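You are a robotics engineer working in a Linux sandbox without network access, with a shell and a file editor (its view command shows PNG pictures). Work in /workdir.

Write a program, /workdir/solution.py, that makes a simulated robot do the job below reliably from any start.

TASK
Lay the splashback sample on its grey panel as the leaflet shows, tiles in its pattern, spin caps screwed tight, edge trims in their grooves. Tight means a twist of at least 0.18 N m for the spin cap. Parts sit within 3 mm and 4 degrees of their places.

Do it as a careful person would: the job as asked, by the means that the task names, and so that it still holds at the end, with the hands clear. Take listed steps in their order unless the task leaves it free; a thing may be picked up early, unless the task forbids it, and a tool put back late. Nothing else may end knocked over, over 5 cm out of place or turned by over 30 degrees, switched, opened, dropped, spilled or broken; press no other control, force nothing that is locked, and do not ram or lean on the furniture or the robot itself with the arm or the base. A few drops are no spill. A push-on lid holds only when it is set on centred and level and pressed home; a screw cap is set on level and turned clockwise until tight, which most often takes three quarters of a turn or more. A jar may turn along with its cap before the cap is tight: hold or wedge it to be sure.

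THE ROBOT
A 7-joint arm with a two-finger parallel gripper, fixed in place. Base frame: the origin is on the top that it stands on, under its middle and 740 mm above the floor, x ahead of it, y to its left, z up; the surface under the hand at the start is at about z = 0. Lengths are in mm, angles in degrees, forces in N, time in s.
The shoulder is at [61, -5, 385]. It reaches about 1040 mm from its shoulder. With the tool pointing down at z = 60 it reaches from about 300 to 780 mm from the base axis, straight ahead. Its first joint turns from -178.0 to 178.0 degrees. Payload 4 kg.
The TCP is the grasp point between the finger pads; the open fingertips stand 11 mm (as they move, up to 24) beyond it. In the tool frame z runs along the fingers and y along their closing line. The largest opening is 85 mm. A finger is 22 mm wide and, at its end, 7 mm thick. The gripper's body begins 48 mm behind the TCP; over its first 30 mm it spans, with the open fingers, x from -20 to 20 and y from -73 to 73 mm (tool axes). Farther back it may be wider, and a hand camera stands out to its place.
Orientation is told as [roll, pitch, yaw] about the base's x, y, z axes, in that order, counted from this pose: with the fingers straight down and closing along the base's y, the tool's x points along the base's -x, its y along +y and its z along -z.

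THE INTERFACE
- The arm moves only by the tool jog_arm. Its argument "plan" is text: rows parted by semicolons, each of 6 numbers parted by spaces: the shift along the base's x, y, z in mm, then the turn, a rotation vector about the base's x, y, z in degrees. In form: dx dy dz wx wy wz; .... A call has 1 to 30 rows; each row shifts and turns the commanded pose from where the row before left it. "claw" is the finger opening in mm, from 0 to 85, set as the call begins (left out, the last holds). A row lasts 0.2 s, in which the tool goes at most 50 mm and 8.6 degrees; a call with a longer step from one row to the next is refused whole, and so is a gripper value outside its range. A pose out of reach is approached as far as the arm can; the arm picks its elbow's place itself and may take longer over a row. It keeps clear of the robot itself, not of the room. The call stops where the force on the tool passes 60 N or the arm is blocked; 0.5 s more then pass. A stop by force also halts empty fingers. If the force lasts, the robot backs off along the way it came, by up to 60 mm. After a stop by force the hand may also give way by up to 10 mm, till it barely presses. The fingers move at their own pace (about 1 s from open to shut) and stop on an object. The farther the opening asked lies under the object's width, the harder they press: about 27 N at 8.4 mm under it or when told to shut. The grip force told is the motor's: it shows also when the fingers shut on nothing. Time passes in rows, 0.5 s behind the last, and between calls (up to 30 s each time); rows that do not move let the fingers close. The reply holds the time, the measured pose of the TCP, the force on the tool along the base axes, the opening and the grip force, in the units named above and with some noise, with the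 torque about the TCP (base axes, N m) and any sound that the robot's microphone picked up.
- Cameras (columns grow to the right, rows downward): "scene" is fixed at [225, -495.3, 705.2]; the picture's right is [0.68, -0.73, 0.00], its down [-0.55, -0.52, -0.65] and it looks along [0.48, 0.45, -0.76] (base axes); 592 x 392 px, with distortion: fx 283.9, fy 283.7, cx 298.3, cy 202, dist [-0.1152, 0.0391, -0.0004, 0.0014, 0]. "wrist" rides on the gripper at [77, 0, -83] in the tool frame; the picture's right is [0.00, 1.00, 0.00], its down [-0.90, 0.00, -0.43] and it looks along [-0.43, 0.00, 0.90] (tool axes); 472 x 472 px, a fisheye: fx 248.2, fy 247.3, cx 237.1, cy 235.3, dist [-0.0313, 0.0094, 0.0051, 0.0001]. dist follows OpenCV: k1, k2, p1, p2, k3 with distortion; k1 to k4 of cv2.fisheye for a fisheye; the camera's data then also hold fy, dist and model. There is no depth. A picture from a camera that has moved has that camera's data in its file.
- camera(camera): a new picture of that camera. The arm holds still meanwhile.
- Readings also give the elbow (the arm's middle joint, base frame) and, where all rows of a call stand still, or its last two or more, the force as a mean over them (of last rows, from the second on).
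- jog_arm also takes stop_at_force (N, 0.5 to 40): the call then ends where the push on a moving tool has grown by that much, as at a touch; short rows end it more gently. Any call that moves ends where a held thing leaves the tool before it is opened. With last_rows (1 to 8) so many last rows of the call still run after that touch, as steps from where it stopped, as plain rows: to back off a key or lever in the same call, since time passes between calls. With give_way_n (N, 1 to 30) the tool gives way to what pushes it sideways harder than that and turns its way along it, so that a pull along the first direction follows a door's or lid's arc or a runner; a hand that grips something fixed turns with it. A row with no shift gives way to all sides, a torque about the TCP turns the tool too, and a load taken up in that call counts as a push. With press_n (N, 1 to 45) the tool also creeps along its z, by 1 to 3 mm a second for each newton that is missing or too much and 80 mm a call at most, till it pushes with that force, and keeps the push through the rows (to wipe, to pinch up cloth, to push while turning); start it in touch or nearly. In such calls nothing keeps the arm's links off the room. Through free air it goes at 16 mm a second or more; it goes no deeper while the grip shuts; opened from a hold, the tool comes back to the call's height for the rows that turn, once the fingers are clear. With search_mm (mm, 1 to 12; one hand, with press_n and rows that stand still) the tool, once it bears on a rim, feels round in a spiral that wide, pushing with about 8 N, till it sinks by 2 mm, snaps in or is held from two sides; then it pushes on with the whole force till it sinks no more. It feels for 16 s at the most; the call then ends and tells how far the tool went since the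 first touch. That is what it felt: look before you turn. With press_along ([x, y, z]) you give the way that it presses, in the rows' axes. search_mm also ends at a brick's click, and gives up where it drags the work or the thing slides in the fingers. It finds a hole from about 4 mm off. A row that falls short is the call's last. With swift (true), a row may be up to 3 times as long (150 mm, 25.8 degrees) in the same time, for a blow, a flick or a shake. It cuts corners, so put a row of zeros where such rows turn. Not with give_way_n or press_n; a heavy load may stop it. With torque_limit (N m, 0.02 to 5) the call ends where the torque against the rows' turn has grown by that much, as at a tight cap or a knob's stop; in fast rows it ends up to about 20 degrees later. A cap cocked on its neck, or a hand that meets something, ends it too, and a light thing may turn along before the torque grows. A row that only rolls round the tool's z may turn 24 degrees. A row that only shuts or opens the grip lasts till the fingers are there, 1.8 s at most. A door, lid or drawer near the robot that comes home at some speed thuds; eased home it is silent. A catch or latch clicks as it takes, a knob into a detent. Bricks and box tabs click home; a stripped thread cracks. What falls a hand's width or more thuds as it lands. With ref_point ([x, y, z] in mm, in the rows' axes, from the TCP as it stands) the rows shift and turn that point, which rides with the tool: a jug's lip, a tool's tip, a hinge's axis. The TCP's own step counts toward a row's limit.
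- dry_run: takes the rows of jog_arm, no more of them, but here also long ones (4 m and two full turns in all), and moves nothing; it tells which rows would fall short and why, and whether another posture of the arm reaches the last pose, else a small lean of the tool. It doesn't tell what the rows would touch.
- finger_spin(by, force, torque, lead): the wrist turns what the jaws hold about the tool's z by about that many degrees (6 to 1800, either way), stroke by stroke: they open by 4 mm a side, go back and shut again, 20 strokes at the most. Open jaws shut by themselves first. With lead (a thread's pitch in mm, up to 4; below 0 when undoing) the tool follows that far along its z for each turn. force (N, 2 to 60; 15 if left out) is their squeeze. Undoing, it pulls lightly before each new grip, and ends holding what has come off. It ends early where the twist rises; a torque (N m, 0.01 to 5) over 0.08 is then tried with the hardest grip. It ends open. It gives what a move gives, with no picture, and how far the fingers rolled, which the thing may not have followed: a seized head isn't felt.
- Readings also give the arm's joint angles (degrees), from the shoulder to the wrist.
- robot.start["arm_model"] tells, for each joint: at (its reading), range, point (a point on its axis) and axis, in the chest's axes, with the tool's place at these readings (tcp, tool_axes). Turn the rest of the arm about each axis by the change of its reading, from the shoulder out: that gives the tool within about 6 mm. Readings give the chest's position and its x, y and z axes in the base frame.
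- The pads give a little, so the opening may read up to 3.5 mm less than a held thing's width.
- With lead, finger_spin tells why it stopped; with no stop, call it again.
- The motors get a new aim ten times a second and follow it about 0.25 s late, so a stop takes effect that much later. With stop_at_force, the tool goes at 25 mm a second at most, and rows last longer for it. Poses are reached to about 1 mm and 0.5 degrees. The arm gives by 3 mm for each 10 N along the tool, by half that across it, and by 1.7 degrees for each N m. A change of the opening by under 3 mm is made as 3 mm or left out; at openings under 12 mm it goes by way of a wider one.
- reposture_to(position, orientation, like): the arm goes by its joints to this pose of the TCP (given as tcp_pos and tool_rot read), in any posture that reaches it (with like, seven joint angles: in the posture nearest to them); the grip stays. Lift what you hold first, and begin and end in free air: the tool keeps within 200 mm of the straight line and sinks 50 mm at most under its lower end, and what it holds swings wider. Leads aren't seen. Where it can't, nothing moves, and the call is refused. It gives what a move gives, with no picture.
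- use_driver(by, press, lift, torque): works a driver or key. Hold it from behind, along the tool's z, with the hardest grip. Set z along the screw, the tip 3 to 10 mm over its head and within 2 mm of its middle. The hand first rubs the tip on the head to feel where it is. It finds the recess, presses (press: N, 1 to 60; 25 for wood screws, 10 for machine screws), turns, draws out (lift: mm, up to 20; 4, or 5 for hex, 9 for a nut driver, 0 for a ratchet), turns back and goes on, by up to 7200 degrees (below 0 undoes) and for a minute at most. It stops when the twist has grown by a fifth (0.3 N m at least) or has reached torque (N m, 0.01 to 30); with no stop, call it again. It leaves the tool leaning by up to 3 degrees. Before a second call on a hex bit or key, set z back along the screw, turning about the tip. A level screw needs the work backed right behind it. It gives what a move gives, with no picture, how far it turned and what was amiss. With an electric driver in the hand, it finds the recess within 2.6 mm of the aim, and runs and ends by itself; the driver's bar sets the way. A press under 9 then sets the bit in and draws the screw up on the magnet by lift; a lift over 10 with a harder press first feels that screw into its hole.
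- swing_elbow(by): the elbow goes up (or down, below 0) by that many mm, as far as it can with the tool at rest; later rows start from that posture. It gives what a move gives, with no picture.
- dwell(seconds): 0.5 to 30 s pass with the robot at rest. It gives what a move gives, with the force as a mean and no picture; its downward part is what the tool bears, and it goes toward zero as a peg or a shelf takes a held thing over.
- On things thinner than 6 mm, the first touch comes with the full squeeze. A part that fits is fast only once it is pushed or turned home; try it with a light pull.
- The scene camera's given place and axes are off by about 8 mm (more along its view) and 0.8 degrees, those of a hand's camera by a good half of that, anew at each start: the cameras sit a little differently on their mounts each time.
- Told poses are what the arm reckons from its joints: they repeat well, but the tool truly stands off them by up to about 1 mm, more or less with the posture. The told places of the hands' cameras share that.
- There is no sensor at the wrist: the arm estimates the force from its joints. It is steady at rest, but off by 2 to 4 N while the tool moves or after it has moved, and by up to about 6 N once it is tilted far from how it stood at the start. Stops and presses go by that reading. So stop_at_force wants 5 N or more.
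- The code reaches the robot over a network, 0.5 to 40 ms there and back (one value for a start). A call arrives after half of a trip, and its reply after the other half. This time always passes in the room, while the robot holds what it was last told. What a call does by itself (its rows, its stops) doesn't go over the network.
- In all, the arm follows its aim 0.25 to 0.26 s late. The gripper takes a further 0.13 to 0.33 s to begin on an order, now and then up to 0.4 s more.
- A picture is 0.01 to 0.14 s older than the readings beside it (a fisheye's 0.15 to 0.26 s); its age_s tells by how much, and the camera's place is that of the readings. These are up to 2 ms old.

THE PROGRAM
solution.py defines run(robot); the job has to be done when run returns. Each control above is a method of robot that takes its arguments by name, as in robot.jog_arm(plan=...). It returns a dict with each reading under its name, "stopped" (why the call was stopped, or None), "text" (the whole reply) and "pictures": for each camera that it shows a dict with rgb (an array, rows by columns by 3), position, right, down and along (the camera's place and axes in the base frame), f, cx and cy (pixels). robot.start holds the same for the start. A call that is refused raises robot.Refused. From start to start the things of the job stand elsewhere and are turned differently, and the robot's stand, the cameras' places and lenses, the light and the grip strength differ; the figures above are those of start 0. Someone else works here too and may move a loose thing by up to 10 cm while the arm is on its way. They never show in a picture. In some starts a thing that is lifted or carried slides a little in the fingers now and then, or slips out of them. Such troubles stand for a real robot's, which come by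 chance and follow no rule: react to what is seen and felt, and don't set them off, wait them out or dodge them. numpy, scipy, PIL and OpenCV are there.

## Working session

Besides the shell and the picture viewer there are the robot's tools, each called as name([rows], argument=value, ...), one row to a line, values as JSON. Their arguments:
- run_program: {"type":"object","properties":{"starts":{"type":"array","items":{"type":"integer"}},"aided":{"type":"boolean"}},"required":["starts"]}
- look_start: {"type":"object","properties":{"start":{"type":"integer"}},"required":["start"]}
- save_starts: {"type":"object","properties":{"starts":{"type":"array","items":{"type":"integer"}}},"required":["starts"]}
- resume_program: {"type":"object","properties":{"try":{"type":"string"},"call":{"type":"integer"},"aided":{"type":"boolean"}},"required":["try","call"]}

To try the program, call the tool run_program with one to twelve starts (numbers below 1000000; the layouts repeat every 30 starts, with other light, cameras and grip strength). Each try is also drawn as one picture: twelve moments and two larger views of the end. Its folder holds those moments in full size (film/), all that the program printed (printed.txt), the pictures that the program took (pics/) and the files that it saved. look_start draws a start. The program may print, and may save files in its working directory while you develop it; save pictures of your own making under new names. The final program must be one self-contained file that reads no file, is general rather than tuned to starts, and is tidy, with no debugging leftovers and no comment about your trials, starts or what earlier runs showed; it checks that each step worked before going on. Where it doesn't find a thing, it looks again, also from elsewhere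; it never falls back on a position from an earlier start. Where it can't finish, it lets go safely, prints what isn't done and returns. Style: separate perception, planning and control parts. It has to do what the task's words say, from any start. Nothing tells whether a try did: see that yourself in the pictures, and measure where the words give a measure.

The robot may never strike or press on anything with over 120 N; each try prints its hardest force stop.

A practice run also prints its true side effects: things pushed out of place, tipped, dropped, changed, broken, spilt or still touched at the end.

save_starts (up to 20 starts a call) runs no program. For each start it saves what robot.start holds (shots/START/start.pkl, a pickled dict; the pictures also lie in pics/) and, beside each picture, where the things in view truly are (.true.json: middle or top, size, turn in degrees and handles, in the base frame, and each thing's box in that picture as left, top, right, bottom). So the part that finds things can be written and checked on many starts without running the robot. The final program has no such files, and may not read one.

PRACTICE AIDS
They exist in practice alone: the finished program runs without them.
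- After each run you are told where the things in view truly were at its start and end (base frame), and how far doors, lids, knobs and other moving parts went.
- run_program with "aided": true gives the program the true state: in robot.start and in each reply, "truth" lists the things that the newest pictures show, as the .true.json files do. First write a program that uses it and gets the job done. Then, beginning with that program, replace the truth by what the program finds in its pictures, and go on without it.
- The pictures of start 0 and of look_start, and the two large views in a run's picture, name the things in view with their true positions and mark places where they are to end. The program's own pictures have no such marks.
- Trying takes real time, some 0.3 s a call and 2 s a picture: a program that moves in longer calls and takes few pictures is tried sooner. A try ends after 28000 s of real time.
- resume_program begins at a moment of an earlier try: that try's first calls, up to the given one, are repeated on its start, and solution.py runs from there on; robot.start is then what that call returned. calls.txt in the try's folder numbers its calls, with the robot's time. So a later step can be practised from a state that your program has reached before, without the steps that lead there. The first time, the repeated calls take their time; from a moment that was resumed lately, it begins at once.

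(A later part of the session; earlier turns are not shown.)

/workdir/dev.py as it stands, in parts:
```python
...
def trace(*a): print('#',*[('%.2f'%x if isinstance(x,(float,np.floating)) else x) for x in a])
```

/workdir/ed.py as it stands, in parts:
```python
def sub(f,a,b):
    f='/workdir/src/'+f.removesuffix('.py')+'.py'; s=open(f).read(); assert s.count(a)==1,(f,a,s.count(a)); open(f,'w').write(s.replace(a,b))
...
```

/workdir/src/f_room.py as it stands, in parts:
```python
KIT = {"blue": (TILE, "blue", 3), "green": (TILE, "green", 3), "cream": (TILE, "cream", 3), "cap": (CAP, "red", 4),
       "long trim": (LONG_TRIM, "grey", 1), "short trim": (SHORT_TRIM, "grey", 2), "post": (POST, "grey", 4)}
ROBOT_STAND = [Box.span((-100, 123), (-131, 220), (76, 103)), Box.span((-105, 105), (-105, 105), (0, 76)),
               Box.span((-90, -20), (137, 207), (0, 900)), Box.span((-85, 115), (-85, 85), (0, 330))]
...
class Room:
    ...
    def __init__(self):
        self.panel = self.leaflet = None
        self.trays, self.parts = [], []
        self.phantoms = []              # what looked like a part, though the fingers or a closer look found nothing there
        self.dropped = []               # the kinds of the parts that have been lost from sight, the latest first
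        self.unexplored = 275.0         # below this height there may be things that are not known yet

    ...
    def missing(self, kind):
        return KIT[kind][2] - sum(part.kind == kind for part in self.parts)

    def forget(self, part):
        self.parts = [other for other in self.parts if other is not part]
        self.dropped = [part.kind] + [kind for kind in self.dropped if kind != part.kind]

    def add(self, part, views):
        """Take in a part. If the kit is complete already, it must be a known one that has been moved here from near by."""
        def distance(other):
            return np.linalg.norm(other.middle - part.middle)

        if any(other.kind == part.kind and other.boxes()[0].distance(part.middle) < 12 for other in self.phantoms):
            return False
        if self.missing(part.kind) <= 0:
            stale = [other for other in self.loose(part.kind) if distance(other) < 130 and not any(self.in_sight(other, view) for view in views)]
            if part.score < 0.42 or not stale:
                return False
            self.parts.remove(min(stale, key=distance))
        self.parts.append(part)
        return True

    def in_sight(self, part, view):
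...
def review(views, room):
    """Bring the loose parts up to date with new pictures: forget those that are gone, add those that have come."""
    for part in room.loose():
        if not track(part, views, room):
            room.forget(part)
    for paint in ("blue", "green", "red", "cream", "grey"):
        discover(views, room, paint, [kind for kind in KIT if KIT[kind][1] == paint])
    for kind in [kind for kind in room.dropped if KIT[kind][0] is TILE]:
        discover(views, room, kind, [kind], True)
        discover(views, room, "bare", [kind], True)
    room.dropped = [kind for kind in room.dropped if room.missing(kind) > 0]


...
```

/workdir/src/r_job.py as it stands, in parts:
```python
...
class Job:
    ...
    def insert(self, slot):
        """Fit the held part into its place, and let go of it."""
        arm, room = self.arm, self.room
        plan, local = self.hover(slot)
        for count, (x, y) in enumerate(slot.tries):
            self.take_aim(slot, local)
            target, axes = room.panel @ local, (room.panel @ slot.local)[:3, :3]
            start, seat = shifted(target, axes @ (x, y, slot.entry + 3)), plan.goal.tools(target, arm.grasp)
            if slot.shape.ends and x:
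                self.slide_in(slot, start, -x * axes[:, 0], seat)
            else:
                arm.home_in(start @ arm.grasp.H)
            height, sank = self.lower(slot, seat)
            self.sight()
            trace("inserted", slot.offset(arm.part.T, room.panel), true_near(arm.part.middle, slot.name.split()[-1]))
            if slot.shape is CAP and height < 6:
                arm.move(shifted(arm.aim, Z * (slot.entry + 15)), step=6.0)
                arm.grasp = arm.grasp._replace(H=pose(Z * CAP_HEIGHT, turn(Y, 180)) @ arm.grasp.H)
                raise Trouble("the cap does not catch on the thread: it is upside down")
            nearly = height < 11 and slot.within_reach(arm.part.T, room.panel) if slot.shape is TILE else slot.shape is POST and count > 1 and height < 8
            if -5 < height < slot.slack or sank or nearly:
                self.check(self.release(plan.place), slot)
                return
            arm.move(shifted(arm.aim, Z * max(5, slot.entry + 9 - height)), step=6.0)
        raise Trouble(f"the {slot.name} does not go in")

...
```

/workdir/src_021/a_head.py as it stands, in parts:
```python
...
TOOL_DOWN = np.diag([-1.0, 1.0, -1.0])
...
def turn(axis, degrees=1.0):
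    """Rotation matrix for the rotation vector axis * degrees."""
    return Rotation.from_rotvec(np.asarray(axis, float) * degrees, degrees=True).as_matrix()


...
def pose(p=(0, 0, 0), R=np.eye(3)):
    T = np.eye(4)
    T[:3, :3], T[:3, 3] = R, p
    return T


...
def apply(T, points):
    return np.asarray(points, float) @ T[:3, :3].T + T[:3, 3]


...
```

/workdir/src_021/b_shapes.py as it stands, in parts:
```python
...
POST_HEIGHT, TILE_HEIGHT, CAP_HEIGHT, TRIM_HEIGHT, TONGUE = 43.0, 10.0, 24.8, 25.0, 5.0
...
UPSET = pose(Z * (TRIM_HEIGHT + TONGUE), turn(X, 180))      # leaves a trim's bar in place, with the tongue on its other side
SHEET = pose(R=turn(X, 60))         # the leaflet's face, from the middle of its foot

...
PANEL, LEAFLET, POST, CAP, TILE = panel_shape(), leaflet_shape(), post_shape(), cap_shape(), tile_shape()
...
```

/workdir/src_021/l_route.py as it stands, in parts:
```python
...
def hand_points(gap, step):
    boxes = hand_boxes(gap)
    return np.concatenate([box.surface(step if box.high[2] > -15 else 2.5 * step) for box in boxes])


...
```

```bash
cd /workdir && python3 - <<'E'
from ed import *
sub('f_room.py','''        self.dropped = []               # the kinds of the parts that have been lost from sight, the latest first''','''        self.dropped = []               # of each kind the part that has last been lost from sight, the latest first''')
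sub('f_room.py','''        self.dropped = [part.kind] + [kind for kind in self.dropped if kind != part.kind]''','''        self.dropped = [part] + [other for other in self.dropped if other.kind != part.kind]''')
sub('f_room.py','''            self.parts.remove(min(stale, key=distance))
''','''            self.parts.remove(min(stale, key=distance))
        if any(other.shape is part.shape is CAP and distance(other) < 110 and other.T[:3, 2] @ part.T[:3, 2] < -0.3 for other in self.dropped):
            part.T = part.T @ END_FOR_END       # a cap's ends look alike, so it is taken to point as it did
''')
sub('f_room.py','''    for kind in [kind for kind in room.dropped if KIT[kind][0] is TILE]:''','''    for kind in [part.kind for part in room.dropped if part.shape is TILE]:''')
sub('f_room.py','''    room.dropped = [kind for kind in room.dropped if room.missing(kind) > 0]''','''    room.dropped = [part for part in room.dropped if room.missing(part.kind) > 0]''')
sub('b_shapes.py','''SHEET = pose(R=turn(X, 60))''','''END_FOR_END = pose(Z * CAP_HEIGHT, turn(Y, 180))            # leaves a cap in place, the other way up
SHEET = pose(R=turn(X, 60))''')
sub('r_job.py','''H=pose(Z * CAP_HEIGHT, turn(Y, 180)) @ arm.grasp.H''','''H=END_FOR_END @ arm.grasp.H''')
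E
grep -n "dropped" src/*.py *.py | grep -v "^solution" | cut -c1-150; cat runs/021_start183/trace.txt | grep -v "^# sight\|^# panel\|^# truth" | sed -n '/near right post/,$p' | head -90 | cut -c1-200
```

```text
src/f_room.py:50:        self.dropped = []               # of each kind the part that has last been lost from sight, the latest first
src/f_room.py:115:        self.dropped = [part] + [other for other in self.dropped if other.kind != part.kind]
src/f_room.py:129:        if any(other.shape is part.shape is CAP and distance(other) < 110 and other.T[:3, 2] @ part.T[:3, 2] < -0.3 for other in sel
src/f_room.py:369:    for kind in [part.kind for part in room.dropped if part.shape is TILE]:
src/f_room.py:372:    room.dropped = [part for part in room.dropped if room.missing(part.kind) > 0]
src/r_job.py:451:            if not room.dropped:
e7.py:22:                room.parts=[p for p in room.parts if p.kind!=slot.kind or p.T[2,2]<0 or p.slot]; room.dropped=[]; trace('flipped',[(p.middle,
e7.py:33:            part=arm.part; arm.part=None; command(name,**k); room.forget(part); raise Trouble('dropped on purpose')
# ===== near right post 160
# plan 8.14 park 38.00 38.00 14
   161 jog_ 270.0 [367.3, 220.6, 107.4] [0.0, 0.3, -43.0] F [-0.6, 0.3, 0.0] M 0.03 g 85.1 0.1  {'claw': 85.0}   
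   162 repo 274.8 [181.0, 120.8, 148.4] [-6.7, -18.6, -106.5] F [-0.4, -0.4, 1.4] M -0.03 g 85.1 0.0 [47, 30, -1, 138, 4, 31, 20]   
   pic 41
   REFUSED reposture_to [145. 102. 100.] [ 36.  50.   0. 131.  -9.  37.   0.] it found no way there; nothing moved
   166 repo 277.1 [164.7, 107.7, 123.2] [-6.0, -28.4, -128.5] F [-0.9, -1.0, 1.4] M 0.02 g 85.1 0.1 [42, 40, -1, 135, -2, 34, 10]   
   REFUSED reposture_to [145. 102. 100.] [ 36.  50.   0. 131.  -9.  37.   0.] it found no way there; nothing moved
   168 repo 278.2 [155.4, 104.3, 111.5] [-4.1, -33.1, -139.9] F [-0.5, -0.8, 1.2] M -0.03 g 85.1 0.1 [39, 45, 0, 133, -6, 36, 6]   
   REFUSED reposture_to [145. 102. 100.] [ 36.  50.   0. 131.  -9.  37.   0.] it found no way there; nothing moved
   170 jog_ 278.9 [153.9, 103.6, 110.2] [-3.5, -33.9, -141.6] F [-0.8, -0.8, 1.1] M -0.04 g 85.1 0.1    out of reach, approached as far as the arm can: row 1 (row 1: the arm would meet the robot's bod
   pic 42
# pick post [128.78  93.52  21.5 ] 0.00 0.63 [-0.35  0.37  0.   -0.    0.   -0.58] T[129.0, 94.0, 22.0] y28 t0
   173 jog_ 282.1 [154.0, 103.8, 110.2] [-3.5, -33.9, -141.6] F [-0.7, -0.9, 1.0] M -0.04 g 18.1 0.0  {'claw': 18.0}   
   174 jog_ 282.9 [154.0, 103.8, 110.1] [-3.5, -33.9, -142.1] F [-1.1, -0.9, 0.8] M -0.06 g 18.1 0.0    
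   175 jog_ 285.4 [154.4, 103.5, 60.2] [-3.5, -33.9, -142.1] F [-1.1, -0.4, 1.7] M 0.03 g 18.1 0.0  {'stop_at_force': 9.0}  
# TROUBLE the fingers met something on their way to the post
# ===== near right post 175
   176 jog_ 286.5 [153.4, 103.4, 60.0] [-3.5, -33.9, -142.1] F [-1.0, -0.5, 1.5] M 0.07 g 28.1 0.1  {'claw': 28.1}   
   177 jog_ 288.0 [154.0, 103.8, 110.0] [-3.5, -33.8, -142.1] F [-2.2, -0.8, 0.8] M -0.17 g 28.1 0.0    
   178 jog_ 289.5 [154.0, 103.8, 109.9] [-3.5, -33.8, -142.1] F [-2.3, -0.9, 0.9] M -0.16 g 84.7 0.0  {'claw': 85.0}   
   179 repo 293.7 [413.2, 244.4, 112.5] [-0.1, 0.0, -72.1] F [-1.5, 0.2, 1.2] M 0.0 g 84.7 0.1 [33, 42, -2, 110, 3, 29, 70]   
   180 repo 298.1 [278.2, 155.5, 136.6] [0.1, -0.1, 0.1] F [0.1, -1.1, 1.6] M 0.02 g 84.7 0.1 [35, 29, 0, 139, 1, 12, 144]   
   pic 43
   183 repo 313.6 [310.5, 215.3, 97.0] [-0.1, -0.1, 89.8] F [-1.2, -0.1, 0.6] M -0.1 g 84.7 0.1 [42, 39, 2, 129, -5, 12, -125]   
   pic 44
# ===== near right post 185
# plan 8.61 park 38.00 38.00 14
   186 jog_ 318.5 [310.6, 215.3, 97.0] [-0.1, -0.1, 89.8] F [-1.2, -0.2, 0.7] M -0.1 g 84.7 0.0  {'claw': 85.0}   
   187 repo 321.3 [144.4, 238.1, 168.6] [0.0, 0.0, 161.7] F [-0.2, -0.3, -0.4] M 0.06 g 84.7 0.0 [71, 21, 2, 140, -2, 18, -87]   
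   pic 45
   190 repo 325.3 [342.4, 336.5, 124.5] [0.2, 0.1, -173.9] F [0.1, 0.1, -0.2] M -0.07 g 84.7 0.0 [50, 41, 0, 108, 1, 31, -44]   
   REFUSED reposture_to [145. 102. 100.] [ 36.  50.  -0. 131.  -9.  37.   0.] it found no way there; nothing moved
   192 repo 327.1 [254.9, 203.1, 85.0] [5.8, -17.9, -164.1] F [-0.9, 0.6, 2.1] M 0.0 g 84.7 0.1 [43, 45, 0, 120, -5, 34, -21]   
   REFUSED reposture_to [145. 102. 100.] [ 36.  50.  -0. 131.  -9.  37.   0.] it found no way there; nothing moved
   194 repo 328.6 [201.6, 148.0, 86.2] [4.9, -28.0, -159.1] F [-0.8, -1.9, 0.9] M -0.14 g 84.7 0.1 [39, 47, 0, 125, -6, 36, -12]   
   REFUSED reposture_to [145. 102. 100.] [ 36.  50.  -0. 131.  -9.  37.   0.] it found no way there; nothing moved
   196 repo 329.6 [173.2, 123.5, 91.0] [3.1, -33.1, -156.8] F [-1.1, -1.6, 2.5] M -0.15 g 84.7 0.1 [38, 48, 0, 128, -8, 36, -6]   
   REFUSED reposture_to [145. 102. 100.] [ 36.  50.  -0. 131.  -9.  37.   0.] it found no way there; nothing moved
   198 jog_ 330.7 [157.9, 111.7, 96.5] [1.5, -35.9, -155.1] F [-2.3, -0.8, 1.8] M -0.05 g 84.7 0.1    out of reach, approached as far as the arm can: row 3 (row 3: the arm would meet the robot's body;
   pic 46
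# pick post [129.28  94.05  21.5 ] 0.00 0.64 [ 0.5   0.53 -0.    0.   -0.    0.64] T[129.0, 94.0, 22.0] y28 t0
   201 jog_ 333.7 [157.0, 111.6, 96.2] [1.5, -35.9, -154.7] F [-2.6, -0.9, 1.8] M -0.03 g 18.1 0.0  {'claw': 18.0}   
   202 jog_ 334.4 [158.1, 112.0, 96.2] [1.5, -35.9, -154.2] F [-2.5, -0.7, 1.8] M -0.06 g 18.1 0.0    
   203 jog_ 336.9 [157.4, 112.3, 46.0] [1.5, -36.0, -154.2] F [-1.4, -1.3, 1.8] M 0.03 g 18.1 0.0  {'stop_at_force': 9.0}  
# TROUBLE the fingers met something on their way to the post
# ===== near right post 203
   204 jog_ 338.1 [157.4, 112.3, 46.0] [1.5, -36.0, -154.1] F [-1.4, -1.3, 1.7] M 0.03 g 28.1 0.0  {'claw': 28.1}   
   205 jog_ 340.0 [157.8, 112.1, 110.4] [1.5, -35.9, -154.1] F [-1.1, -0.5, 0.6] M -0.19 g 28.1 0.0    
   206 jog_ 341.7 [157.7, 112.1, 110.2] [1.5, -35.9, -154.2] F [-1.1, -0.5, 0.6] M -0.19 g 85.1 0.0  {'claw': 85.0}   
   207 repo 346.0 [409.1, 251.3, 112.0] [0.0, 0.1, -77.9] F [-0.2, -0.2, 1.1] M 0.06 g 85.1 0.2 [35, 42, -1, 110, 1, 28, 66]   
   208 repo 350.7 [280.4, 165.4, 137.1] [0.2, -0.1, -0.1] F [1.4, -0.5, 0.5] M -0.05 g 85.1 0.1 [37, 29, 0, 138, -1, 13, 144]   
   pic 47
   211 repo 366.4 [243.6, 189.3, 97.4] [-0.1, 0.0, 89.8] F [-0.5, 0.2, 1.1] M 0.01 g 85.1 0.1 [46, 37, 1, 141, -10, 2, -126]   
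   pic 48
# ===== near right post 213
# plan 8.77 park 46.00 46.00 14
   214 jog_ 370.9 [243.6, 189.3, 97.4] [-0.1, 0.0, 89.8] F [-0.5, 0.1, 1.1] M 0.0 g 85.1 0.2  {'claw': 85.0}   
   215 repo 372.6 [191.7, 287.2, 118.8] [-0.2, 0.4, 110.0] F [1.0, -0.7, 0.4] M -0.01 g 85.1 0.1 [67, 34, 2, 131, -2, 15, -133]   
   pic 49
   218 repo 381.0 [153.3, 96.6, 106.2] [-0.2, -46.0, -174.8] F [-0.7, -0.1, 1.3] M -0.22 g 85.1 0.1 [19, 53, -1, 127, -14, 45, -1]   
   pic 50
# pick post [129.12  93.95  21.5 ] 0.00 0.64 [-0.43 -0.05 -0.    0.   -0.    0.2 ] T[129.0, 94.0, 22.0] y28 t0
   221 jog_ 383.8 [153.3, 96.6, 106.2] [-0.2, -45.9, -174.8] F [-0.7, -0.1, 1.2] M -0.22 g 36.3 0.0  {'claw': 36.0}   
   222 jog_ 384.5 [153.3, 96.6, 106.2] [-0.2, -45.9, -174.8] F [-0.7, -0.2, 1.2] M -0.24 g 36.3 0.0    
   223 jog_ 387.0 [153.0, 96.3, 55.4] [-0.2, -45.9, -174.8] F [-1.5, 0.3, 1.5] M 0.12 g 36.3 0.1  {'stop_at_force': 9.0}  
   224 jog_ 388.3 [153.0, 96.3, 56.3] [-0.2, -45.9, -174.3] F [-1.8, 0.1, 0.9] M -0.08 g 0.0 29.4  {'claw': 0.0}   
# TROUBLE the fingers did not shut on the post
# ===== near right post 224
   225 jog_ 389.4 [153.0, 96.3, 56.2] [-0.2, -45.9, -174.3] F [-1.8, 0.1, 1.0] M -0.07 g 10.0 0.0  {'claw': 10.0}   
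   226 jog_ 391.2 [152.5, 96.4, 110.0] [-0.2, -45.9, -174.3] F [-1.5, -1.0, 1.7] M -0.41 g 10.0 0.0    
   227 jog_ 393.1 [152.5, 96.4, 109.9] [-0.2, -45.9, -174.3] F [-1.6, -1.0, 1.8] M -0.42 g 84.7 0.0  {'claw': 85.0}   
   228 repo 397.0 [361.8, 171.8, 106.4] [-0.2, -0.1, -88.4] F [0.5, 0.2, 2.0] M 0.02 g 84.7 0.1 [28, 38, -1, 126, 3, 17, 59]   
   229 repo 402.0 [278.8, 146.8, 136.8] [0.2, -0.2, 0.0] F [-0.5, 0.7, 1.3] M -0.05 g 84.7 0.1 [33, 28, 0, 140, 1, 11, 146]   
   pic 51
   232 repo 417.5 [310.8, 202.3, 96.9] [0.0, -0.1, 90.2] F [-0.1, -0.2, 1.2] M 0.08 g 84.7 0.0 [40, 38, 1, 130, -5, 11, -123]   
   pic 52
# ===== near right post 234
# TROUBLE no post was found that can be taken
# ===== near right post 234
   235 jog_ 449.2 [310.8, 202.3, 96.9] [0.0, -0.1, 90.2] F [0.1, -0.1, 1.4] M 0.07 g 84.7 0.1  {'claw': 85.0}   
   236 jog_ 450.2 [311.1, 202.2, 109.8] [0.0, -0.1, 90.2] F [0.3, 0.3, 1.0] M -0.15 g 85.1 0.1    
   237 jog_ 450.9 [311.2, 202.1, 109.7] [0.0, -0.1, 90.2] F [0.2, 0.2, 1.0] M -0.15 g 85.1 0.1  {'claw': 85.0}   
   238 repo 452.4 [272.5, 269.1, 136.8] [0.0, 0.0, 120.0] F [1.5, -0.2, 0.9] M -0.09 g 84.7 0.0 [52, 33, 0, 126, 0, 22, -111]   
   pic 53
   241 repo 457.0 [208.5, 240.3, 96.8] [0.1, 0.1, 179.8] F [-0.3, 0.7, 1.4] M 0.03 g 84.7 0.0 [58, 37, 0, 138, 1, 5, -59]   
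   pic 54
   244 repo 460.1 [289.5, 264.3, 156.4] [0.1, 0.1, 179.7] F [-0.2, 1.0, 0.8] M -0.08 g 85.1 0.0 [49, 30, 0, 124, 1, 26, -50]   
   pic 55
   247 repo 462.7 [304.2, 162.7, 155.8] [-0.2, -0.1, 149.9] F [0.0, 0.2, 1.1] M 0.02 g 84.7 0.1 [34, 26, 1, 134, -2, 19, -62]   
```

```bash
cd /workdir && cat > a15.py <<'E'
from dev import *
import re
rows=[]
for f in sorted(glob.glob('runs/0[12]*_start*/trace.txt')):
    for l in open(f):
        m=re.match(r'\s+(\d+) (\w+) [\d.]+ \[(.*?)\] \[(.*?)\] F .*? g ([\d.-]+)',l)
        if not m: continue
        p=np.array([float(x) for x in m.group(3).split(',')])
        if np.hypot(*p[:2])>330: continue
        r=[float(x) for x in m.group(4).split(',')]; g=round(min(85,max(0,float(m.group(5)))))
        T=pose(p,Rotation.from_euler('xyz',r,degrees=True).as_matrix()@TOOL_DOWN)
        P=apply(T,hand_points(g,5.0)); d=[b.distance(P) for b in ROBOT_STAND]; k=int(np.argmin([x.min() for x in d])); n=d[k].argmin()
        P85=apply(T,hand_points(85,5.0)); d85=min(b.distance(P85).min() for b in ROBOT_STAND)
        bad='meet the robot' in l
        if bad or d[k].min()<22: rows.append((f[5:17],m.group(1),m.group(2),'BAD' if bad else '',p,np.array(r),g,k,round(d[k].min(),1),round(d85,1),hand_points(g,5.0)[n].round()))
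for r in rows: print(*r)
E
python3 a15.py | cut -c1-160 | awk '{k=$1" "int($5)" "int($6)" "int($7); print}' | head -120
```

```text
010_start23/ 164 repo  [  48.9 -176.1  105. ] [  0.1 -20.3  78.7] 85 0 21.5 21.5 [-11.  50.  11.]
010_start23/ 568 repo  [ 124.3 -149.1   92.5] [  0.1 -20.1 104.5] 85 0 15.1 15.1 [-11.  42.  11.]
010_start23/ 571 repo  [ 125.  -150.3   92.5] [  0.1 -20.1 103.7] 85 0 15.7 15.7 [-11.  42.  11.]
010_start23/ 572 jog_  [ 124.8 -150.    92.5] [  0.1 -20.1 103.7] 50 0 7.8 15.4 [-11.  25.  21.]
010_start23/ 573 jog_  [ 124.8 -150.    92.5] [  0.1 -20.1 103.7] 50 0 7.8 15.4 [-11.  25.  21.]
010_start23/ 574 jog_  [ 124.7 -150.    43. ] [  0.1 -20.1 103.7] 50 0 16.4 20.2 [-19.  29. -20.]
010_start23/ 575 jog_  [ 124.6 -149.9   43. ] [  0.1 -20.2 103.7] 27 0 14.1 20.2 [-20.  15. -18.]
010_start23/ 576 jog_  [ 124.5 -150.1   92.7] [  0.1 -20.2 103.7] 27 0 4.7 15.5 [-11.  13.  24.]
013_start23/ 178 repo  [  49.5 -176.3  105.2] [  0.1 -20.1  78.8] 85 0 21.8 21.8 [-11.  50.  11.]
014_start0/t 586 jog_  [203.9 129.5  58.2] [ 0.3 20.7 99.4] 50 0 11.3 -0.2 [-18.  65. -57.]
014_start0/t 589 jog_  [203.8 129.7  58.4] [ 0.3 20.7 99.4] 60 0 10.0 -0.3 [-18.  67. -60.]
014_start0/t 625 jog_  [191.3 215.1  59.7] [ -3.7 -10.2 -79.4] 50 0 9.0 -0.8 [ 15. -60. -31.]
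014_start0/t 628 jog_  [191.4 215.2  59.9] [ -4.   -9.8 -79.3] 60 0 4.8 -0.1 [  5. -65. -34.]
014_start0/t 726 repo  [195.1 194.6 114.7] [  0.2 -13.3 -80. ] 85 0 17.5 17.5 [  8. -56.   2.]
014_start0/t 731 jog_  [196.1 195.   66. ] [ -1.1 -12.2 -79.8] 62 0 4.8 -0.8 [ 15. -66. -34.]
014_start0/t 732 jog_  [196.1 195.   65.8] [ -1.2 -12.1 -79.7] 0 0 15.6 -0.8 [ 18. -60. -53.]
014_start0/t 733 jog_  [196.1 195.   65.7] [ -1.2 -12.1 -79.7] 10 0 16.5 -0.9 [ 18. -62. -55.]
014_start0/t 735 jog_  [195.8 195.1 109.8] [ -1.2 -12.  -79.7] 85 0 16.9 16.9 [  8. -56.   2.]
014_start0/t 762 repo  [190.3 223.8 113.2] [  0.2  -9.2 -80.6] 85 0 12.9 12.9 [  8. -56.   2.]
014_start0/t 767 repo  [187.8 236.6 112. ] [ -0.8 -32.  -79.6] 85 0 13.9 13.9 [  0. -56.   2.]
014_start0/t 770 jog_  [188.1 237.  112.3] [ -0.8 -31.9 -79.6] 72 0 18.1 14.5 [  0. -50.   7.]
014_start0/t 771 jog_  [188.9 236.9 111.6] [ -1.2 -30.8 -79.8] 72 0 18.7 14.9 [  0. -50.   7.]
014_start0/t 772 jog_  [188.5 237.   61.6] [ -1.2 -30.8 -79.8] 72 0 7.6 9.8 [-18. -68. -34.]
014_start0/t 776 jog_  [187.7 236.3 110.4] [ -1.2 -30.8 -79.8] 85 0 13.2 13.2 [  0. -56.   2.]
014_start0/t 803 repo  [188.1 241.3 113.4] [  0.2  19.7 100. ] 85 0 16.4 16.4 [ 4. 56.  2.]
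014_start0/t 806 jog_  [187.4 240.7 113.9] [  0.2  19.6 100. ] 73 0 18.4 16.0 [ 4. 50.  6.]
014_start0/t 808 jog_  [188.4 240.7  67.2] [  5.2  21.1 101.8] 73 0 9.8 12.7 [ 18.  68. -34.]
014_start0/t 812 jog_  [188.2 240.9 110.5] [  5.1  21.  101.8] 85 0 17.5 17.5 [ 4. 56.  2.]
014_start0/t 836 repo  [193.  211.7 115.7] [-0.4 18.3 96. ] 85 0 15.7 15.7 [-8. 56.  2.]
014_start0/t 841 jog_  [196.5 187.4  67.4] [  0.4  20.  100. ] 57 0 6.7 -4.2 [-15.  64. -33.]
014_start0/t 842 jog_  [196.5 187.4  67.3] [  0.4  20.  100. ] 0 0 12.0 -4.3 [-18.  60. -53.]
014_start0/t 843 jog_  [196.5 187.4  67.3] [  0.4  20.  100. ] 10 0 12.6 -4.3 [-18.  62. -55.]
014_start0/t 845 jog_  [196.8 187.3 109.9] [ 0.4 20.  99.9] 85 0 17.6 17.6 [-8. 56.  2.]
014_start0/t 874 repo  [193.6 207.7 112.9] [  0.   -1.4 -79.7] 85 0 16.1 16.1 [  8. -56.   2.]
014_start0/t 879 repo  [195.3 198.1 115.2] [  0.   12.1 100. ] 85 0 18.0 18.0 [-8. 56.  2.]
014_start0/t 884 jog_  [195.2 198.3  65. ] [  0.5  12.4 100.1] 57 0 6.0 -2.7 [-15.  64. -33.]
014_start0/t 885 jog_  [195.2 198.3  65.1] [  0.5  12.3 100.2] 0 0 13.5 -2.5 [-18.  60. -53.]
014_start0/t 886 jog_  [195.2 198.3  65. ] [  0.5  12.3 100.2] 10 0 14.4 -2.6 [-18.  62. -55.]
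014_start0/t 888 jog_  [195.5 197.9 110. ] [  0.5  12.3 100.2] 85 0 16.5 16.5 [-8. 56.  2.]
014_start0/t 931 jog_  [193.3 208.   63.5] [ -2.3 -11.2 -79.5] 57 0 5.2 0.0 [ 15. -64. -33.]
014_start0/t 932 jog_  [193.8 208.3  63.4] [ -2.1 -11.5 -79.5] 0 0 15.0 0.5 [ 18. -60. -53.]
014_start0/t 933 jog_  [193.8 208.3  63.4] [ -2.1 -11.5 -79.5] 10 0 16.1 0.5 [ 18. -62. -55.]
014_start0/t 935 jog_  [193.5 208.1 110.3] [ -2.1 -11.4 -79.5] 85 0 15.1 15.1 [  8. -56.   2.]
014_start0/t 962 repo  [194.6 209.7 112.1] [ 0.8  8.6 99.1] 85 0 16.5 16.5 [-8. 56.  2.]
014_start0/t 967 jog_  [192.8 206.9  64.1] [  0.9   2.2 100.2] 57 0 4.8 0.5 [-15.  64. -33.]
014_start0/t 968 jog_  [192.7 207.   63.9] [  0.8   2.2 100.2] 0 0 16.0 0.2 [-18.  60. -53.]
014_start0/t 969 jog_  [192.7 207.   63.9] [  0.8   2.2 100.2] 10 0 15.8 0.2 [-18.  54. -47.]
014_start0/t 971 jog_  [192.9 207.4 110.1] [  0.8   2.1 100.1] 85 0 14.5 14.5 [-8. 56.  2.]
014_start0/t 991 repo  [192.  225.6 115.4] [ -2.1 -12.6 -79.5] 85 0 16.7 16.7 [  8. -56.   2.]
014_start0/t 996 repo  [183.6 240.7 116. ] [  3.1 -20.6 -81.2] 85 0 13.4 13.4 [ -4. -56.   2.]
014_start0/t 1001 jog_  [186.7 239.5  65. ] [  1.8 -21.8 -81.1] 57 0 6.7 5.7 [-18. -59. -29.]
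014_start0/t 1002 jog_  [186.6 239.4  64.9] [  1.8 -21.8 -81.1] 0 0 18.4 5.5 [-18. -51. -45.]
014_start0/t 1003 jog_  [186.6 239.3  64.8] [  1.8 -21.8 -81.1] 10 0 17.6 5.4 [-18. -54. -47.]
014_start0/t 1005 jog_  [186.4 239.5 110.4] [  1.8 -21.7 -81.1] 85 0 11.9 11.9 [ -8. -56.   2.]
014_start0/t 1028 repo  [177.7 241.4 113.6] [-9.8 24.4 94.7] 85 0 6.1 6.1 [ 8. 56.  2.]
014_start0/t 1031 jog_  [177.9 241.5 113.7] [-9.8 24.4 94.7] 85 0 6.3 6.3 [ 8. 56.  2.]
014_start0/t 1032 jog_  [177.9 241.5 113.7] [-9.8 24.4 94.7] 85 0 6.3 6.3 [ 8. 56.  2.]
014_start0/t 1033 jog_  [177.9 241.5 113.6] [-9.8 24.4 94.7] 85 0 6.2 6.2 [ 8. 56.  2.]
014_start23/ 175 repo  [  49.5 -176.4  105. ] [  0.2 -20.1  78.3] 85 0 21.5 21.5 [-11.  50.  11.]
014_start26/ 639 repo  [122.5 257.7  86.9] [ 0.  19.9 45.1] 85 0 19.7 19.7 [ 11. -42.  11.]
014_start26/ 642 jog_  [122.1 256.8  86.9] [-0.1 19.9 44.9] 72 0 13.4 19.2 [ 11. -36.  16.]
014_start26/ 643 jog_  [122.9 257.7  87. ] [ 0.  19.9 44.9] 72 0 14.2 19.9 [ 11. -36.  16.]
014_start26/ 644 jog_  [122.8 256.8  36.5] [-0.1 20.  44.9] 72 0 18.6 18.6 [ 49. -24. -72.]
014_start26/ 645 jog_  [122.9 256.9  36.7] [-0.1 19.9 45. ] 50 0 18.7 18.8 [ 19. -24. -32.]
014_start26/ 646 jog_  [122.7 256.4  90.7] [ 0.2 19.7 45. ] 50 0 8.2 19.7 [ 11. -25.  21.]
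014_start26/ 649 jog_  [123.  257.5 120.4] [ 0.3 19.7 44.8] 50 0 9.1 22.5 [ 11. -25.  21.]
014_start27/ 478 jog_  [ 47.2 323.4  33.5] [ 0.   0.7 45. ] 72 0 14.0 14.0 [104. -24. -72.]
014_start27/ 479 jog_  [ 47.2 323.6  33.5] [ 0.1  0.7 45. ] 50 0 14.1 14.1 [104. -24. -72.]
014_start27/ 562 repo  [106.1 266.6  86.4] [ 0.   9.8 44.8] 85 0 8.2 8.2 [ 11. -46.  11.]
014_start27/ 565 jog_  [106.3 266.7  86.5] [ 0.   9.8 44.7] 72 0 8.3 8.4 [ 11. -43.  16.]
014_start27/ 567 jog_  [116.9 276.5  35.4] [-0.2  8.8 44.7] 72 0 14.0 14.0 [ 60. -24. -72.]
014_start27/ 568 jog_  [117.  276.2  35.2] [-0.2  8.8 44.7] 50 0 13.7 13.7 [ 60. -24. -72.]
014_start59/ 633 repo  [124.9 255.4  86.2] [ 0.2 19.4 45. ] 85 0 22.0 22.0 [ 11. -42.  11.]
014_start59/ 636 jog_  [124.9 255.6  86.3] [ 0.2 19.4 45.1] 72 0 16.3 22.0 [ 11. -36.  16.]
014_start59/ 637 jog_  [123.4 257.2  87.2] [ 0.  19.8 45. ] 72 0 14.8 20.5 [ 11. -36.  16.]
014_start59/ 638 jog_  [123.8 256.9  37.3] [ 0.  19.9 45.1] 72 0 19.4 19.4 [ 49. -24. -72.]
014_start59/ 639 jog_  [123.9 256.9  37.2] [ 0.  19.8 45.1] 50 0 19.3 19.3 [ 49. -24. -72.]
014_start59/ 640 jog_  [123.5 256.3  91.9] [ 0.  19.9 45.1] 50 0 8.5 20.7 [ 11. -25.  21.]
015_start2/t 537 jog_  [ 48.3 323.1  34.7] [-0.1  0.2 45.1] 72 0 13.4 13.4 [104. -24. -72.]
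015_start2/t 538 jog_  [ 48.3 323.   34.9] [-0.1  0.2 45.1] 50 0 13.4 13.4 [104. -24. -72.]
015_start2/t 606 repo  [108.8 266.7  85.9] [ 0.  10.2 44.8] 85 0 10.1 10.1 [ 11. -42.  11.]
015_start2/t 609 jog_  [108.8 266.5  86. ] [ 0.  10.2 44.8] 72 0 9.8 9.9 [ 11. -43.  16.]
015_start2/t 610 jog_  [108.8 266.5  86. ] [ 0.  10.2 44.8] 72 0 9.8 9.9 [ 11. -43.  16.]
015_start2/t 611 jog_  [108.8 266.   36.2] [-0.1 10.2 44.8] 72 0 7.4 7.4 [ 30. -43. -68.]
015_start2/t 612 jog_  [109.2 266.3  36.4] [ 0.  10.2 44.9] 50 0 7.8 7.8 [ 30. -43. -68.]
015_start2/t 613 jog_  [109.1 265.7  91.1] [ 0.2  9.8 44.9] 50 0 13.0 9.7 [  8. -38.  12.]
015_start20/ 176 repo  [173.  -71.7  82.3] [  -0.2  -32.  -161.8] 85 0 20.1 20.1 [-11. -50.  11.]
015_start20/ 206 repo  [174.  -71.7  80.3] [ 0.2 35.4 15. ] 85 3 11.3 11.3 [104.  24. -72.]
015_start20/ 209 jog_  [173.5 -71.9  80.5] [ 0.2 35.4 14.9] 36 3 10.8 10.8 [104.  24. -72.]
015_start20/ 210 jog_  [173.5 -71.9  80.5] [ 0.2 35.4 14.9] 36 3 10.8 10.8 [104.  24. -72.]
015_start20/ 211 jog_  [174.2 -71.8  31. ] [ 0.2 35.4 14.9] 36 3 11.5 11.5 [104.  24. -72.]
015_start20/ 212 jog_  [174.3 -71.8  31.1] [ 0.2 35.4 14.9] 26 3 11.6 11.6 [104.  24. -72.]
015_start20/ 213 jog_  [174.3 -71.8  31. ] [ 0.2 35.4 14.9] 36 3 11.6 11.6 [104.  24. -72.]
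015_start20/ 214 jog_  [173.8 -71.8 109.9] [ 0.2 35.4 14.9] 36 3 11.1 11.1 [104.  24. -72.]
015_start20/ 215 jog_  [173.9 -71.8 109.9] [ 0.2 35.4 14.9] 85 3 11.2 11.2 [104.  24. -72.]
015_start20/ 226 repo  [174.1 -71.7  81.5] [-0.1 36.1 14.7] 85 3 12.7 12.7 [104.  24. -72.]
015_start20/ 229 jog_  [174.3 -71.8  81.3] [-0.1 36.1 14.6] 36 3 12.9 12.9 [104.  24. -72.]
015_start20/ 230 jog_  [174.2 -71.8  81.3] [-0.1 35.6 14.6] 36 3 11.8 11.8 [104.  24. -72.]
015_start20/ 231 jog_  [173.8 -72.1  31.6] [-0.1 35.6 14.6] 36 3 11.4 11.4 [104.  24. -72.]
015_start20/ 232 jog_  [174.6 -71.9  31.6] [-0.1 35.1 14.6] 26 3 11.2 11.2 [104.  24. -72.]
015_start20/ 233 jog_  [174.6 -71.9  31.6] [-0.1 35.1 14.6] 36 3 11.2 11.2 [104.  24. -72.]
015_start20/ 234 jog_  [173.8 -72.5 110.3] [-0.1 35.  14.6] 36 3 10.2 10.2 [104.  24. -72.]
015_start20/ 235 jog_  [173.9 -72.6 110.1] [-0.1 35.4 14.6] 85 3 11.1 11.1 [104.  24. -72.]
015_start20/ 266 repo  [166.8 -74.1  83.6] [  -0.3  -32.2 -165.9] 85 0 17.1 17.1 [-11. -50.  11.]
015_start20/ 275 repo  [174.3 -72.8  82.3] [ 0.4 36.2 14.5] 85 3 13.4 13.4 [104.  24. -72.]
015_start20/ 298 repo  [173.8 -72.6  81. ] [-0.1 35.4 13.1] 85 3 11.4 11.4 [104.  24. -72.]
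015_start20/ 301 jog_  [173.9 -72.6  81. ] [-0.1 35.3 13. ] 36 3 11.3 11.3 [104.  24. -72.]
015_start20/ 302 jog_  [174.3 -72.5  81.8] [-0.1 35.3 13.5] 36 3 11.6 11.6 [104.  24. -72.]
015_start20/ 303 jog_  [174.4 -73.   31.8] [-0.2 35.3 13.5] 36 3 11.6 11.6 [104.  24. -72.]
015_start20/ 304 jog_  [174.4 -73.   31.8] [-0.2 35.3 14. ] 26 3 11.5 11.5 [104.  24. -72.]
015_start20/ 305 jog_  [174.4 -73.   31.8] [-0.2 35.3 14. ] 36 3 11.5 11.5 [104.  24. -72.]
015_start20/ 306 jog_  [173.8 -73.3 109.9] [-0.1 35.3 14. ] 36 3 11.0 11.0 [104.  24. -72.]
015_start20/ 307 jog_  [173.8 -73.2 109.7] [-0.1 35.3 13.8] 85 3 11.0 11.0 [104.  24. -72.]
015_start20/ 319 repo  [169.5 -74.   84.3] [  -0.1  -32.  -166. ] 85 0 19.8 19.8 [-11. -50.  11.]
015_start20/ 329 repo  [174.  -73.2  81. ] [-0.2 36.2 13.4] 85 3 13.1 13.1 [104.  24. -72.]
015_start20/ 332 jog_  [174.1 -73.2  80.7] [-0.1 36.3 13.4] 36 3 13.4 13.4 [104.  24. -72.]
015_start20/ 333 jog_  [174.3 -73.6  81.7] [-0.2 36.7 13.4] 36 3 14.4 14.4 [104.  24. -72.]
015_start20/ 334 jog_  [174.3 -73.6  31.5] [-0.2 36.8 13.4] 36 3 14.6 14.6 [104.  24. -72.]
015_start20/ 335 jog_  [174.3 -73.6  31.5] [-0.2 36.8 13.4] 26 3 14.6 14.6 [104.  24. -72.]
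015_start20/ 336 jog_  [174.3 -73.6  31.5] [-0.2 36.8 13.4] 36 3 14.6 14.6 [104.  24. -72.]Exception ignored on flushing sys.stdout:
BrokenPipeError: [Errno 32] Broken pipe
```

```bash
cd /workdir && grep -n "TROUBLE" runs/021_start196/trace.txt | head -5; n=$(grep -n "TROUBLE" runs/021_start196/trace.txt | head -1 | cut -d: -f1); sed -n "$((n-22)),$((n+22))p" runs/021_start196/trace.txt | grep -v "^# sight\|^# panel\|^# truth" | cut -c1-230
```

```text
627:# TROUBLE the hand was stopped
637:# TROUBLE no tile was found that can be taken
711:# TROUBLE no tile was found that can be taken
721:# TROUBLE no tile was found that can be taken
731:# TROUBLE no tile was found that can be taken
   REFUSED reposture_to [-188.  231.   47.] [131.  57. -23. 107.  41.  48. 112.] it found no way there; nothing moved
   560 jog_ 888.5 [-188.2, 231.3, 46.7] [-19.4, 11.2, 114.1] F [1.3, 3.9, -1.0] M -0.33 g 0.0 35.6    
   REFUSED reposture_to [-183.  215.   49.] [136.  56. -19. 109.  39.  47. 114.] it found no way there; nothing moved
   562 jog_ 890.1 [-182.8, 215.7, 49.5] [-21.5, 11.9, 116.2] F [1.6, 4.6, -0.8] M -0.41 g 0.0 35.8    
   REFUSED reposture_to [-172.  188.   57.] [146.  55. -13. 112.  34.  45. 117.] it found no way there; nothing moved
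   REFUSED reposture_to [-178.  201.   52.] [141.  56. -16. 110.  37.  46. 115.] it found no way there; nothing moved
   565 jog_ 890.8 [-182.6, 214.7, 49.5] [-21.5, 12.0, 116.7] F [1.6, 4.5, -0.5] M -0.35 g 0.0 34.8    out of reach, approached as far as the arm can: row 1 (row 1: the arm would meet the robot's body; short by 7.0 mm and 1.0 degre
   REFUSED reposture_to [-172.  188.   57.] [146.  55. -13. 112.  34.  45. 117.] it found no way there; nothing moved
   567 jog_ 891.5 [-182.7, 214.7, 49.4] [-21.5, 11.9, 116.7] F [1.6, 4.5, -0.5] M -0.35 g 0.0 35.6    out of reach, approached as far as the arm can: row 1 (row 1: the arm would meet the robot's body; short by 7.0 mm and 2.0 degre
   REFUSED reposture_to [-152.  148.   79.] [165.  51.  -0. 118.  26.  42. 122.] it found no way there; nothing moved
   REFUSED reposture_to [-162.  166.   67.] [156.  53.  -6. 115.  30.  44. 120.] it found no way there; nothing moved
   REFUSED reposture_to [-167.  177.   61.] [151.  54. -10. 113.  32.  45. 118.] it found no way there; nothing moved
   571 jog_ 892.3 [-182.7, 214.6, 49.4] [-21.5, 11.9, 116.7] F [1.5, 4.5, -0.5] M -0.34 g 0.0 35.1    out of reach, approached as far as the arm can: row 1 (row 1: the arm would meet the robot's body; short by 7.0 mm and 1.0 degre
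   REFUSED reposture_to [-162.  166.   67.] [156.  53.  -6. 115.  30.  44. 120.] it found no way there; nothing moved
   573 jog_ 893.0 [-182.5, 213.4, 49.3] [-21.5, 11.9, 116.7] F [1.4, 4.6, -0.7] M -0.41 g 0.0 35.6    out of reach, approached as far as the arm can: row 1 (row 1: the arm would meet the robot's body; short by 6.0 mm and 1.0 degre
   REFUSED reposture_to [-152.  148.   79.] [165.  51.  -0. 118.  26.  42. 122.] it found no way there; nothing moved
   REFUSED reposture_to [-157.  157.   73.] [160.  52.  -3. 116.  28.  43. 121.] it found no way there; nothing moved
   576 jog_ 893.7 [-182.5, 213.5, 49.3] [-21.5, 11.9, 116.7] F [1.5, 4.6, -0.7] M -0.41 g 0.0 35.4    out of reach, approached as far as the arm can: row 1 (row 1: the arm would meet the robot's body; short by 6.0 mm and 1.0 degre
   REFUSED reposture_to [-152.  148.   79.] [165.  51.  -0. 118.  26.  42. 122.] it found no way there; nothing moved
   578 jog_ 894.5 [-182.5, 213.5, 49.3] [-21.5, 11.9, 116.7] F [1.4, 4.6, -0.7] M -0.39 g 0.0 35.2    out of reach, approached as far as the arm can: row 1 (row 1: the arm would meet the robot's body; short by 6.0 mm and 1.0 degre
   579 jog_ 895.4 [-182.2, 213.8, 25.2] [-21.8, 11.9, 116.6] F [4.2, 0.5, 17.4] M -0.04 g 0.0 35.4    
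   580 jog_ 897.3 [-182.4, 213.4, 25.4] [-22.9, 11.9, 116.7] F [1.1, 1.9, 4.9] M -0.07 g 0.0 0.0   stopped in row 7: the force on the tool passed its limit at 68 N (the readings are from after the stop); the commanded pose is now 
# TROUBLE the hand was stopped
# ===== near left tile 580
   581 jog_ 899.1 [-182.0, 213.7, 25.6] [-23.1, 11.8, 116.6] F [1.0, 3.4, 3.0] M -0.06 g 10.0 0.1  {'claw': 10.0}    stops so far: 1, the hardest at 68 N
   582 jog_ 901.4 [-182.2, 213.7, 109.4] [-22.5, 11.7, 116.7] F [0.4, 2.8, -2.2] M -0.09 g 10.0 0.0     stops so far: 1, the hardest at 68 N
   583 jog_ 903.3 [-182.2, 213.7, 109.1] [-22.5, 11.9, 116.7] F [0.5, 3.8, -1.7] M -0.14 g 85.2 0.1  {'claw': 85.0}    stops so far: 1, the hardest at 68 N
   584 repo 905.1 [-183.1, 291.4, 137.0] [0.2, 0.1, 90.1] F [1.2, 2.1, -1.4] M 0.04 g 85.2 0.0 [85, 74, -84, 117, 78, 78, 70]   stops so far: 1, the hardest at 68 N
   pic 117
   587 repo 912.3 [-198.0, 223.9, 96.6] [0.0, -0.1, 0.3] F [-0.7, 2.0, -1.2] M -0.04 g 85.2 0.1 [94, 75, -78, 125, 84, 72, -37]   stops so far: 1, the hardest at 68 N
   pic 118
# ===== near left tile 589
# TROUBLE no tile was found that can be taken
# ===== near left tile 589
   590 jog_ 944.0 [-198.0, 224.0, 96.6] [0.0, -0.1, 0.3] F [-0.9, 2.1, -1.1] M -0.04 g 85.2 0.1  {'claw': 85.0}    stops so far: 1, the hardest at 68 N
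   591 jog_ 945.0 [-197.7, 223.8, 110.6] [0.1, 0.0, 0.3] F [-0.8, 2.6, -1.7] M -0.18 g 85.2 0.0     stops so far: 1, the hardest at 68 N
   592 jog_ 945.7 [-197.8, 223.6, 110.4] [0.0, -0.1, 0.3] F [-0.8, 2.6, -1.7] M -0.17 g 85.2 0.0  {'claw': 85.0}    stops so far: 1, the hardest at 68 N
   593 repo 950.5 [-159.2, 291.1, 137.3] [-0.1, -0.2, 59.7] F [-0.3, 1.0, -1.6] M 0.05 g 85.2 0.0 [84, 62, -72, 120, 72, 62, 45]   stops so far: 1, the hardest at 68 N
   pic 119
   596 repo 954.6 [-224.9, 331.2, 103.0] [-0.2, 0.0, 11.7] F [-0.5, 2.1, 0.0] M 0.1 g 85.2 0.2 [93, 67, -66, 107, 72, 62, 2]   stops so far: 1, the hardest at 68 N
   REFUSED reposture_to [-189.  164.   50.] [126.  59. -24. 107.  21.  47. -31.] it found no way there; nothing moved
   REFUSED reposture_to [-192.  214.   62.] [109.  64. -46. 107.  48.  55. -16.] it found no way there; nothing moved
   599 repo 956.0 [-208.1, 264.0, 75.8] [-8.6, -7.8, 1.3] F [0.6, 3.3, 0.9] M -0.06 g 85.2 0.0 [101, 65, -56, 107, 60, 58, -7]   stops so far: 1, the hardest at 68 N
   REFUSED reposture_to [-192.  214.   62.] [109.  64. -46. 107.  48.  55. -16.] it found no way there; nothing moved
   601 repo 957.0 [-199.7, 237.6, 67.1] [-10.7, -12.5, -5.1] F [2.0, 3.7, 1.0] M -0.18 g 85.2 0.1 [105, 65, -52, 107, 54, 58, -12]   stops so far: 1, the hardest at 68 N
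```

```bash
cd /workdir && cat src/k_kin.py; python3 a15.py 2>/dev/null | grep BAD | cut -c1-130 | awk '!s[$1 int($5/8) int($6/8)]++' | head -20
```

```text
class Kinematics:
    """Joint angles for tool poses, one answer for each place of the elbow and flip of the wrist."""
    SWIVELS = np.array([0, 15, -15, 30, -30, 45, -45, 60, -60, 75, -75], float)
    MAST = np.array([-55.0, 172.0])        # the upright pole on the robot's own foot plate

    def __init__(self, start):
        model, chest = start["arm_model"], np.array(start["chest position"])
        self.axes, self.points = unit(model["axis"]), np.array(model["point"]) + chest
        self.at, self.limits = np.array(model["at"]), np.array(model["range"])
        self.shunned = []       # postures that the arm has failed to get to
        self.tool = pose(np.array(model["tcp"]) + chest, np.array(model["tool_axes"]).T)
        tool, joints = self.forward(np.zeros((1, 7)))
        self.shoulder = np.r_[joints[0, 0, :2], joints[0, 1, 2]]
        self.upper, self.fore, self.hand = np.diff(np.r_[joints[0, [1, 3, 5], 2], tool[0, 2, 3]])

    def forward(self, q):
        """Tool poses and a point on each joint for the rows of joint angles q."""
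        R, p, joints = np.tile(np.eye(3), (len(q), 1, 1)), np.zeros((len(q), 3)), []
        for axis, point, change in zip(self.axes, self.points, (q - self.at).T):
            joints.append(R @ point + p)
            R = R @ Rotation.from_rotvec(np.outer(change, axis), degrees=True).as_matrix()
            p = joints[-1] - R @ point
        T = np.tile(np.eye(4), (len(q), 1, 1))
        T[:, :3, :3], T[:, :3, 3] = R @ self.tool[:3, :3], R @ self.tool[:3, 3] + p
        return T, np.stack(joints, 1)

    def links(self, q):
        """Points along the middle of the arm, from above the shoulder to the flange."""
        joints = self.forward(q)[1][:, [1, 3, 5, 6]]
        share = np.array([0.25, 0.5, 0.75, 1])[:, None]
        return (joints[:, :-1, None] * (1 - share) + joints[:, 1:, None] * share).reshape(len(q), -1, 3)[:, 1:]

    def _solve(self, wrist, R, swivel, flip):
        reach = np.linalg.norm(wrist - self.shoulder, axis=1)
        line = unit(wrist - self.shoulder)
        side = unit(np.cross(Z, line))
        rise = np.arccos(np.clip((self.upper ** 2 + reach ** 2 - self.fore ** 2) / (2 * self.upper * reach), -1, 1))
        out = np.cos(swivel)[:, None] * np.cross(line, side) + np.sin(swivel)[:, None] * side
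        upper = np.cos(rise)[:, None] * line + np.sin(rise)[:, None] * out
        fore = unit(line * reach[:, None] - upper * self.upper)
        ahead = np.where(np.sum(upper[:, :2] * line[:, :2], 1) < 0, -1, 1)
        q1, q2 = np.arctan2(ahead * upper[:, 1], ahead * upper[:, 0]), ahead * np.arccos(upper[:, 2])
        arm = Rotation.from_euler("ZY", np.c_[q1, q2])
        local = arm.inv().apply(fore)
        q3, q4 = np.arctan2(local[:, 1], local[:, 0]), np.arccos(np.clip(local[:, 2], -1, 1))
        W = (arm * Rotation.from_euler("ZY", np.c_[q3, q4])).inv().as_matrix() @ R @ turn(Z, 180)
        q5, q6 = np.arctan2(flip * W[:, 1, 2], flip * W[:, 0, 2]), flip * np.arccos(np.clip(W[:, 2, 2], -1, 1))
        q7 = np.arctan2(flip * W[:, 2, 1], -flip * W[:, 2, 0])
        return np.degrees(np.c_[q1, q2, -q3, q4, -q5, q6, -q7])

    def postures(self, tools):
        """Joint angles (poses, choices, 7) and the strain of each, which is infinite where out of reach."""
        tools, choices = np.reshape(tools, (-1, 4, 4)), 2 * len(self.SWIVELS)
        T = np.repeat(tools, choices, 0)
        swivel = np.tile(np.radians(self.SWIVELS), 2 * len(tools))
        flip = np.tile(np.repeat([1, -1], len(self.SWIVELS)), len(tools))
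        wrist = T[:, :3, 3] - self.hand * T[:, :3, 2]
        q = self._solve(wrist, T[:, :3, :3], swivel, flip)
        q = self._solve(2 * wrist - self.forward(q)[1][:, 5], T[:, :3, :3], swivel, flip)
        room = np.minimum(q - self.limits[:, 0], self.limits[:, 1] - q)
        strain = np.sum(np.clip(1 - room / [30, 20, 30, 6, 35, 20, 35], 0, None) ** 2, 1) * 4
        wrist_freedom = np.hypot(np.sin(np.radians(q[:, 5])), 0.4 * np.cos(np.radians(q[:, 4])))
        strain += 8 * np.clip(1 - wrist_freedom / 0.45, 0, None) ** 2 + 2 * np.clip(1 - np.abs(q[:, 1]) / 15, 0, None)
        strain += 1.3 * np.abs(swivel) + 0.5 * (flip < 0) + np.clip(1 - q[:, 3] / 25, 0, None) * 3
        strain += sum(3 * (np.abs(q - other).max(1) < 10) for other in self.shunned[-20:])
        strain[np.any(room < [5, 5, 5, 1, 8, 4, 8], 1) | (q[:, 3] < 10)] = np.inf
        mast = np.linalg.norm(self.links(q)[..., :2] - self.MAST, axis=2).min(1)
        strain += np.where(mast < 110, np.inf, 2 * np.clip((170 - mast) / 60, 0, None) ** 2)
        return q.reshape(-1, choices, 7), strain.reshape(-1, choices)

021_start183 170 jog_ BAD [153.9 103.6 110.2] [  -3.5  -33.9 -141.6] 85 0 -0.6 -0.6 [  2. -50.  11.]
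021_start183 198 jog_ BAD [157.9 111.7  96.5] [   1.5  -35.9 -155.1] 85 0 -0.6 -0.6 [-11. -50.  11.]
021_start196 565 jog_ BAD [-182.6  214.7   49.5] [-21.5  12.  116.7] 0 0 53.4 37.3 [ 18. -60. -53.]
```

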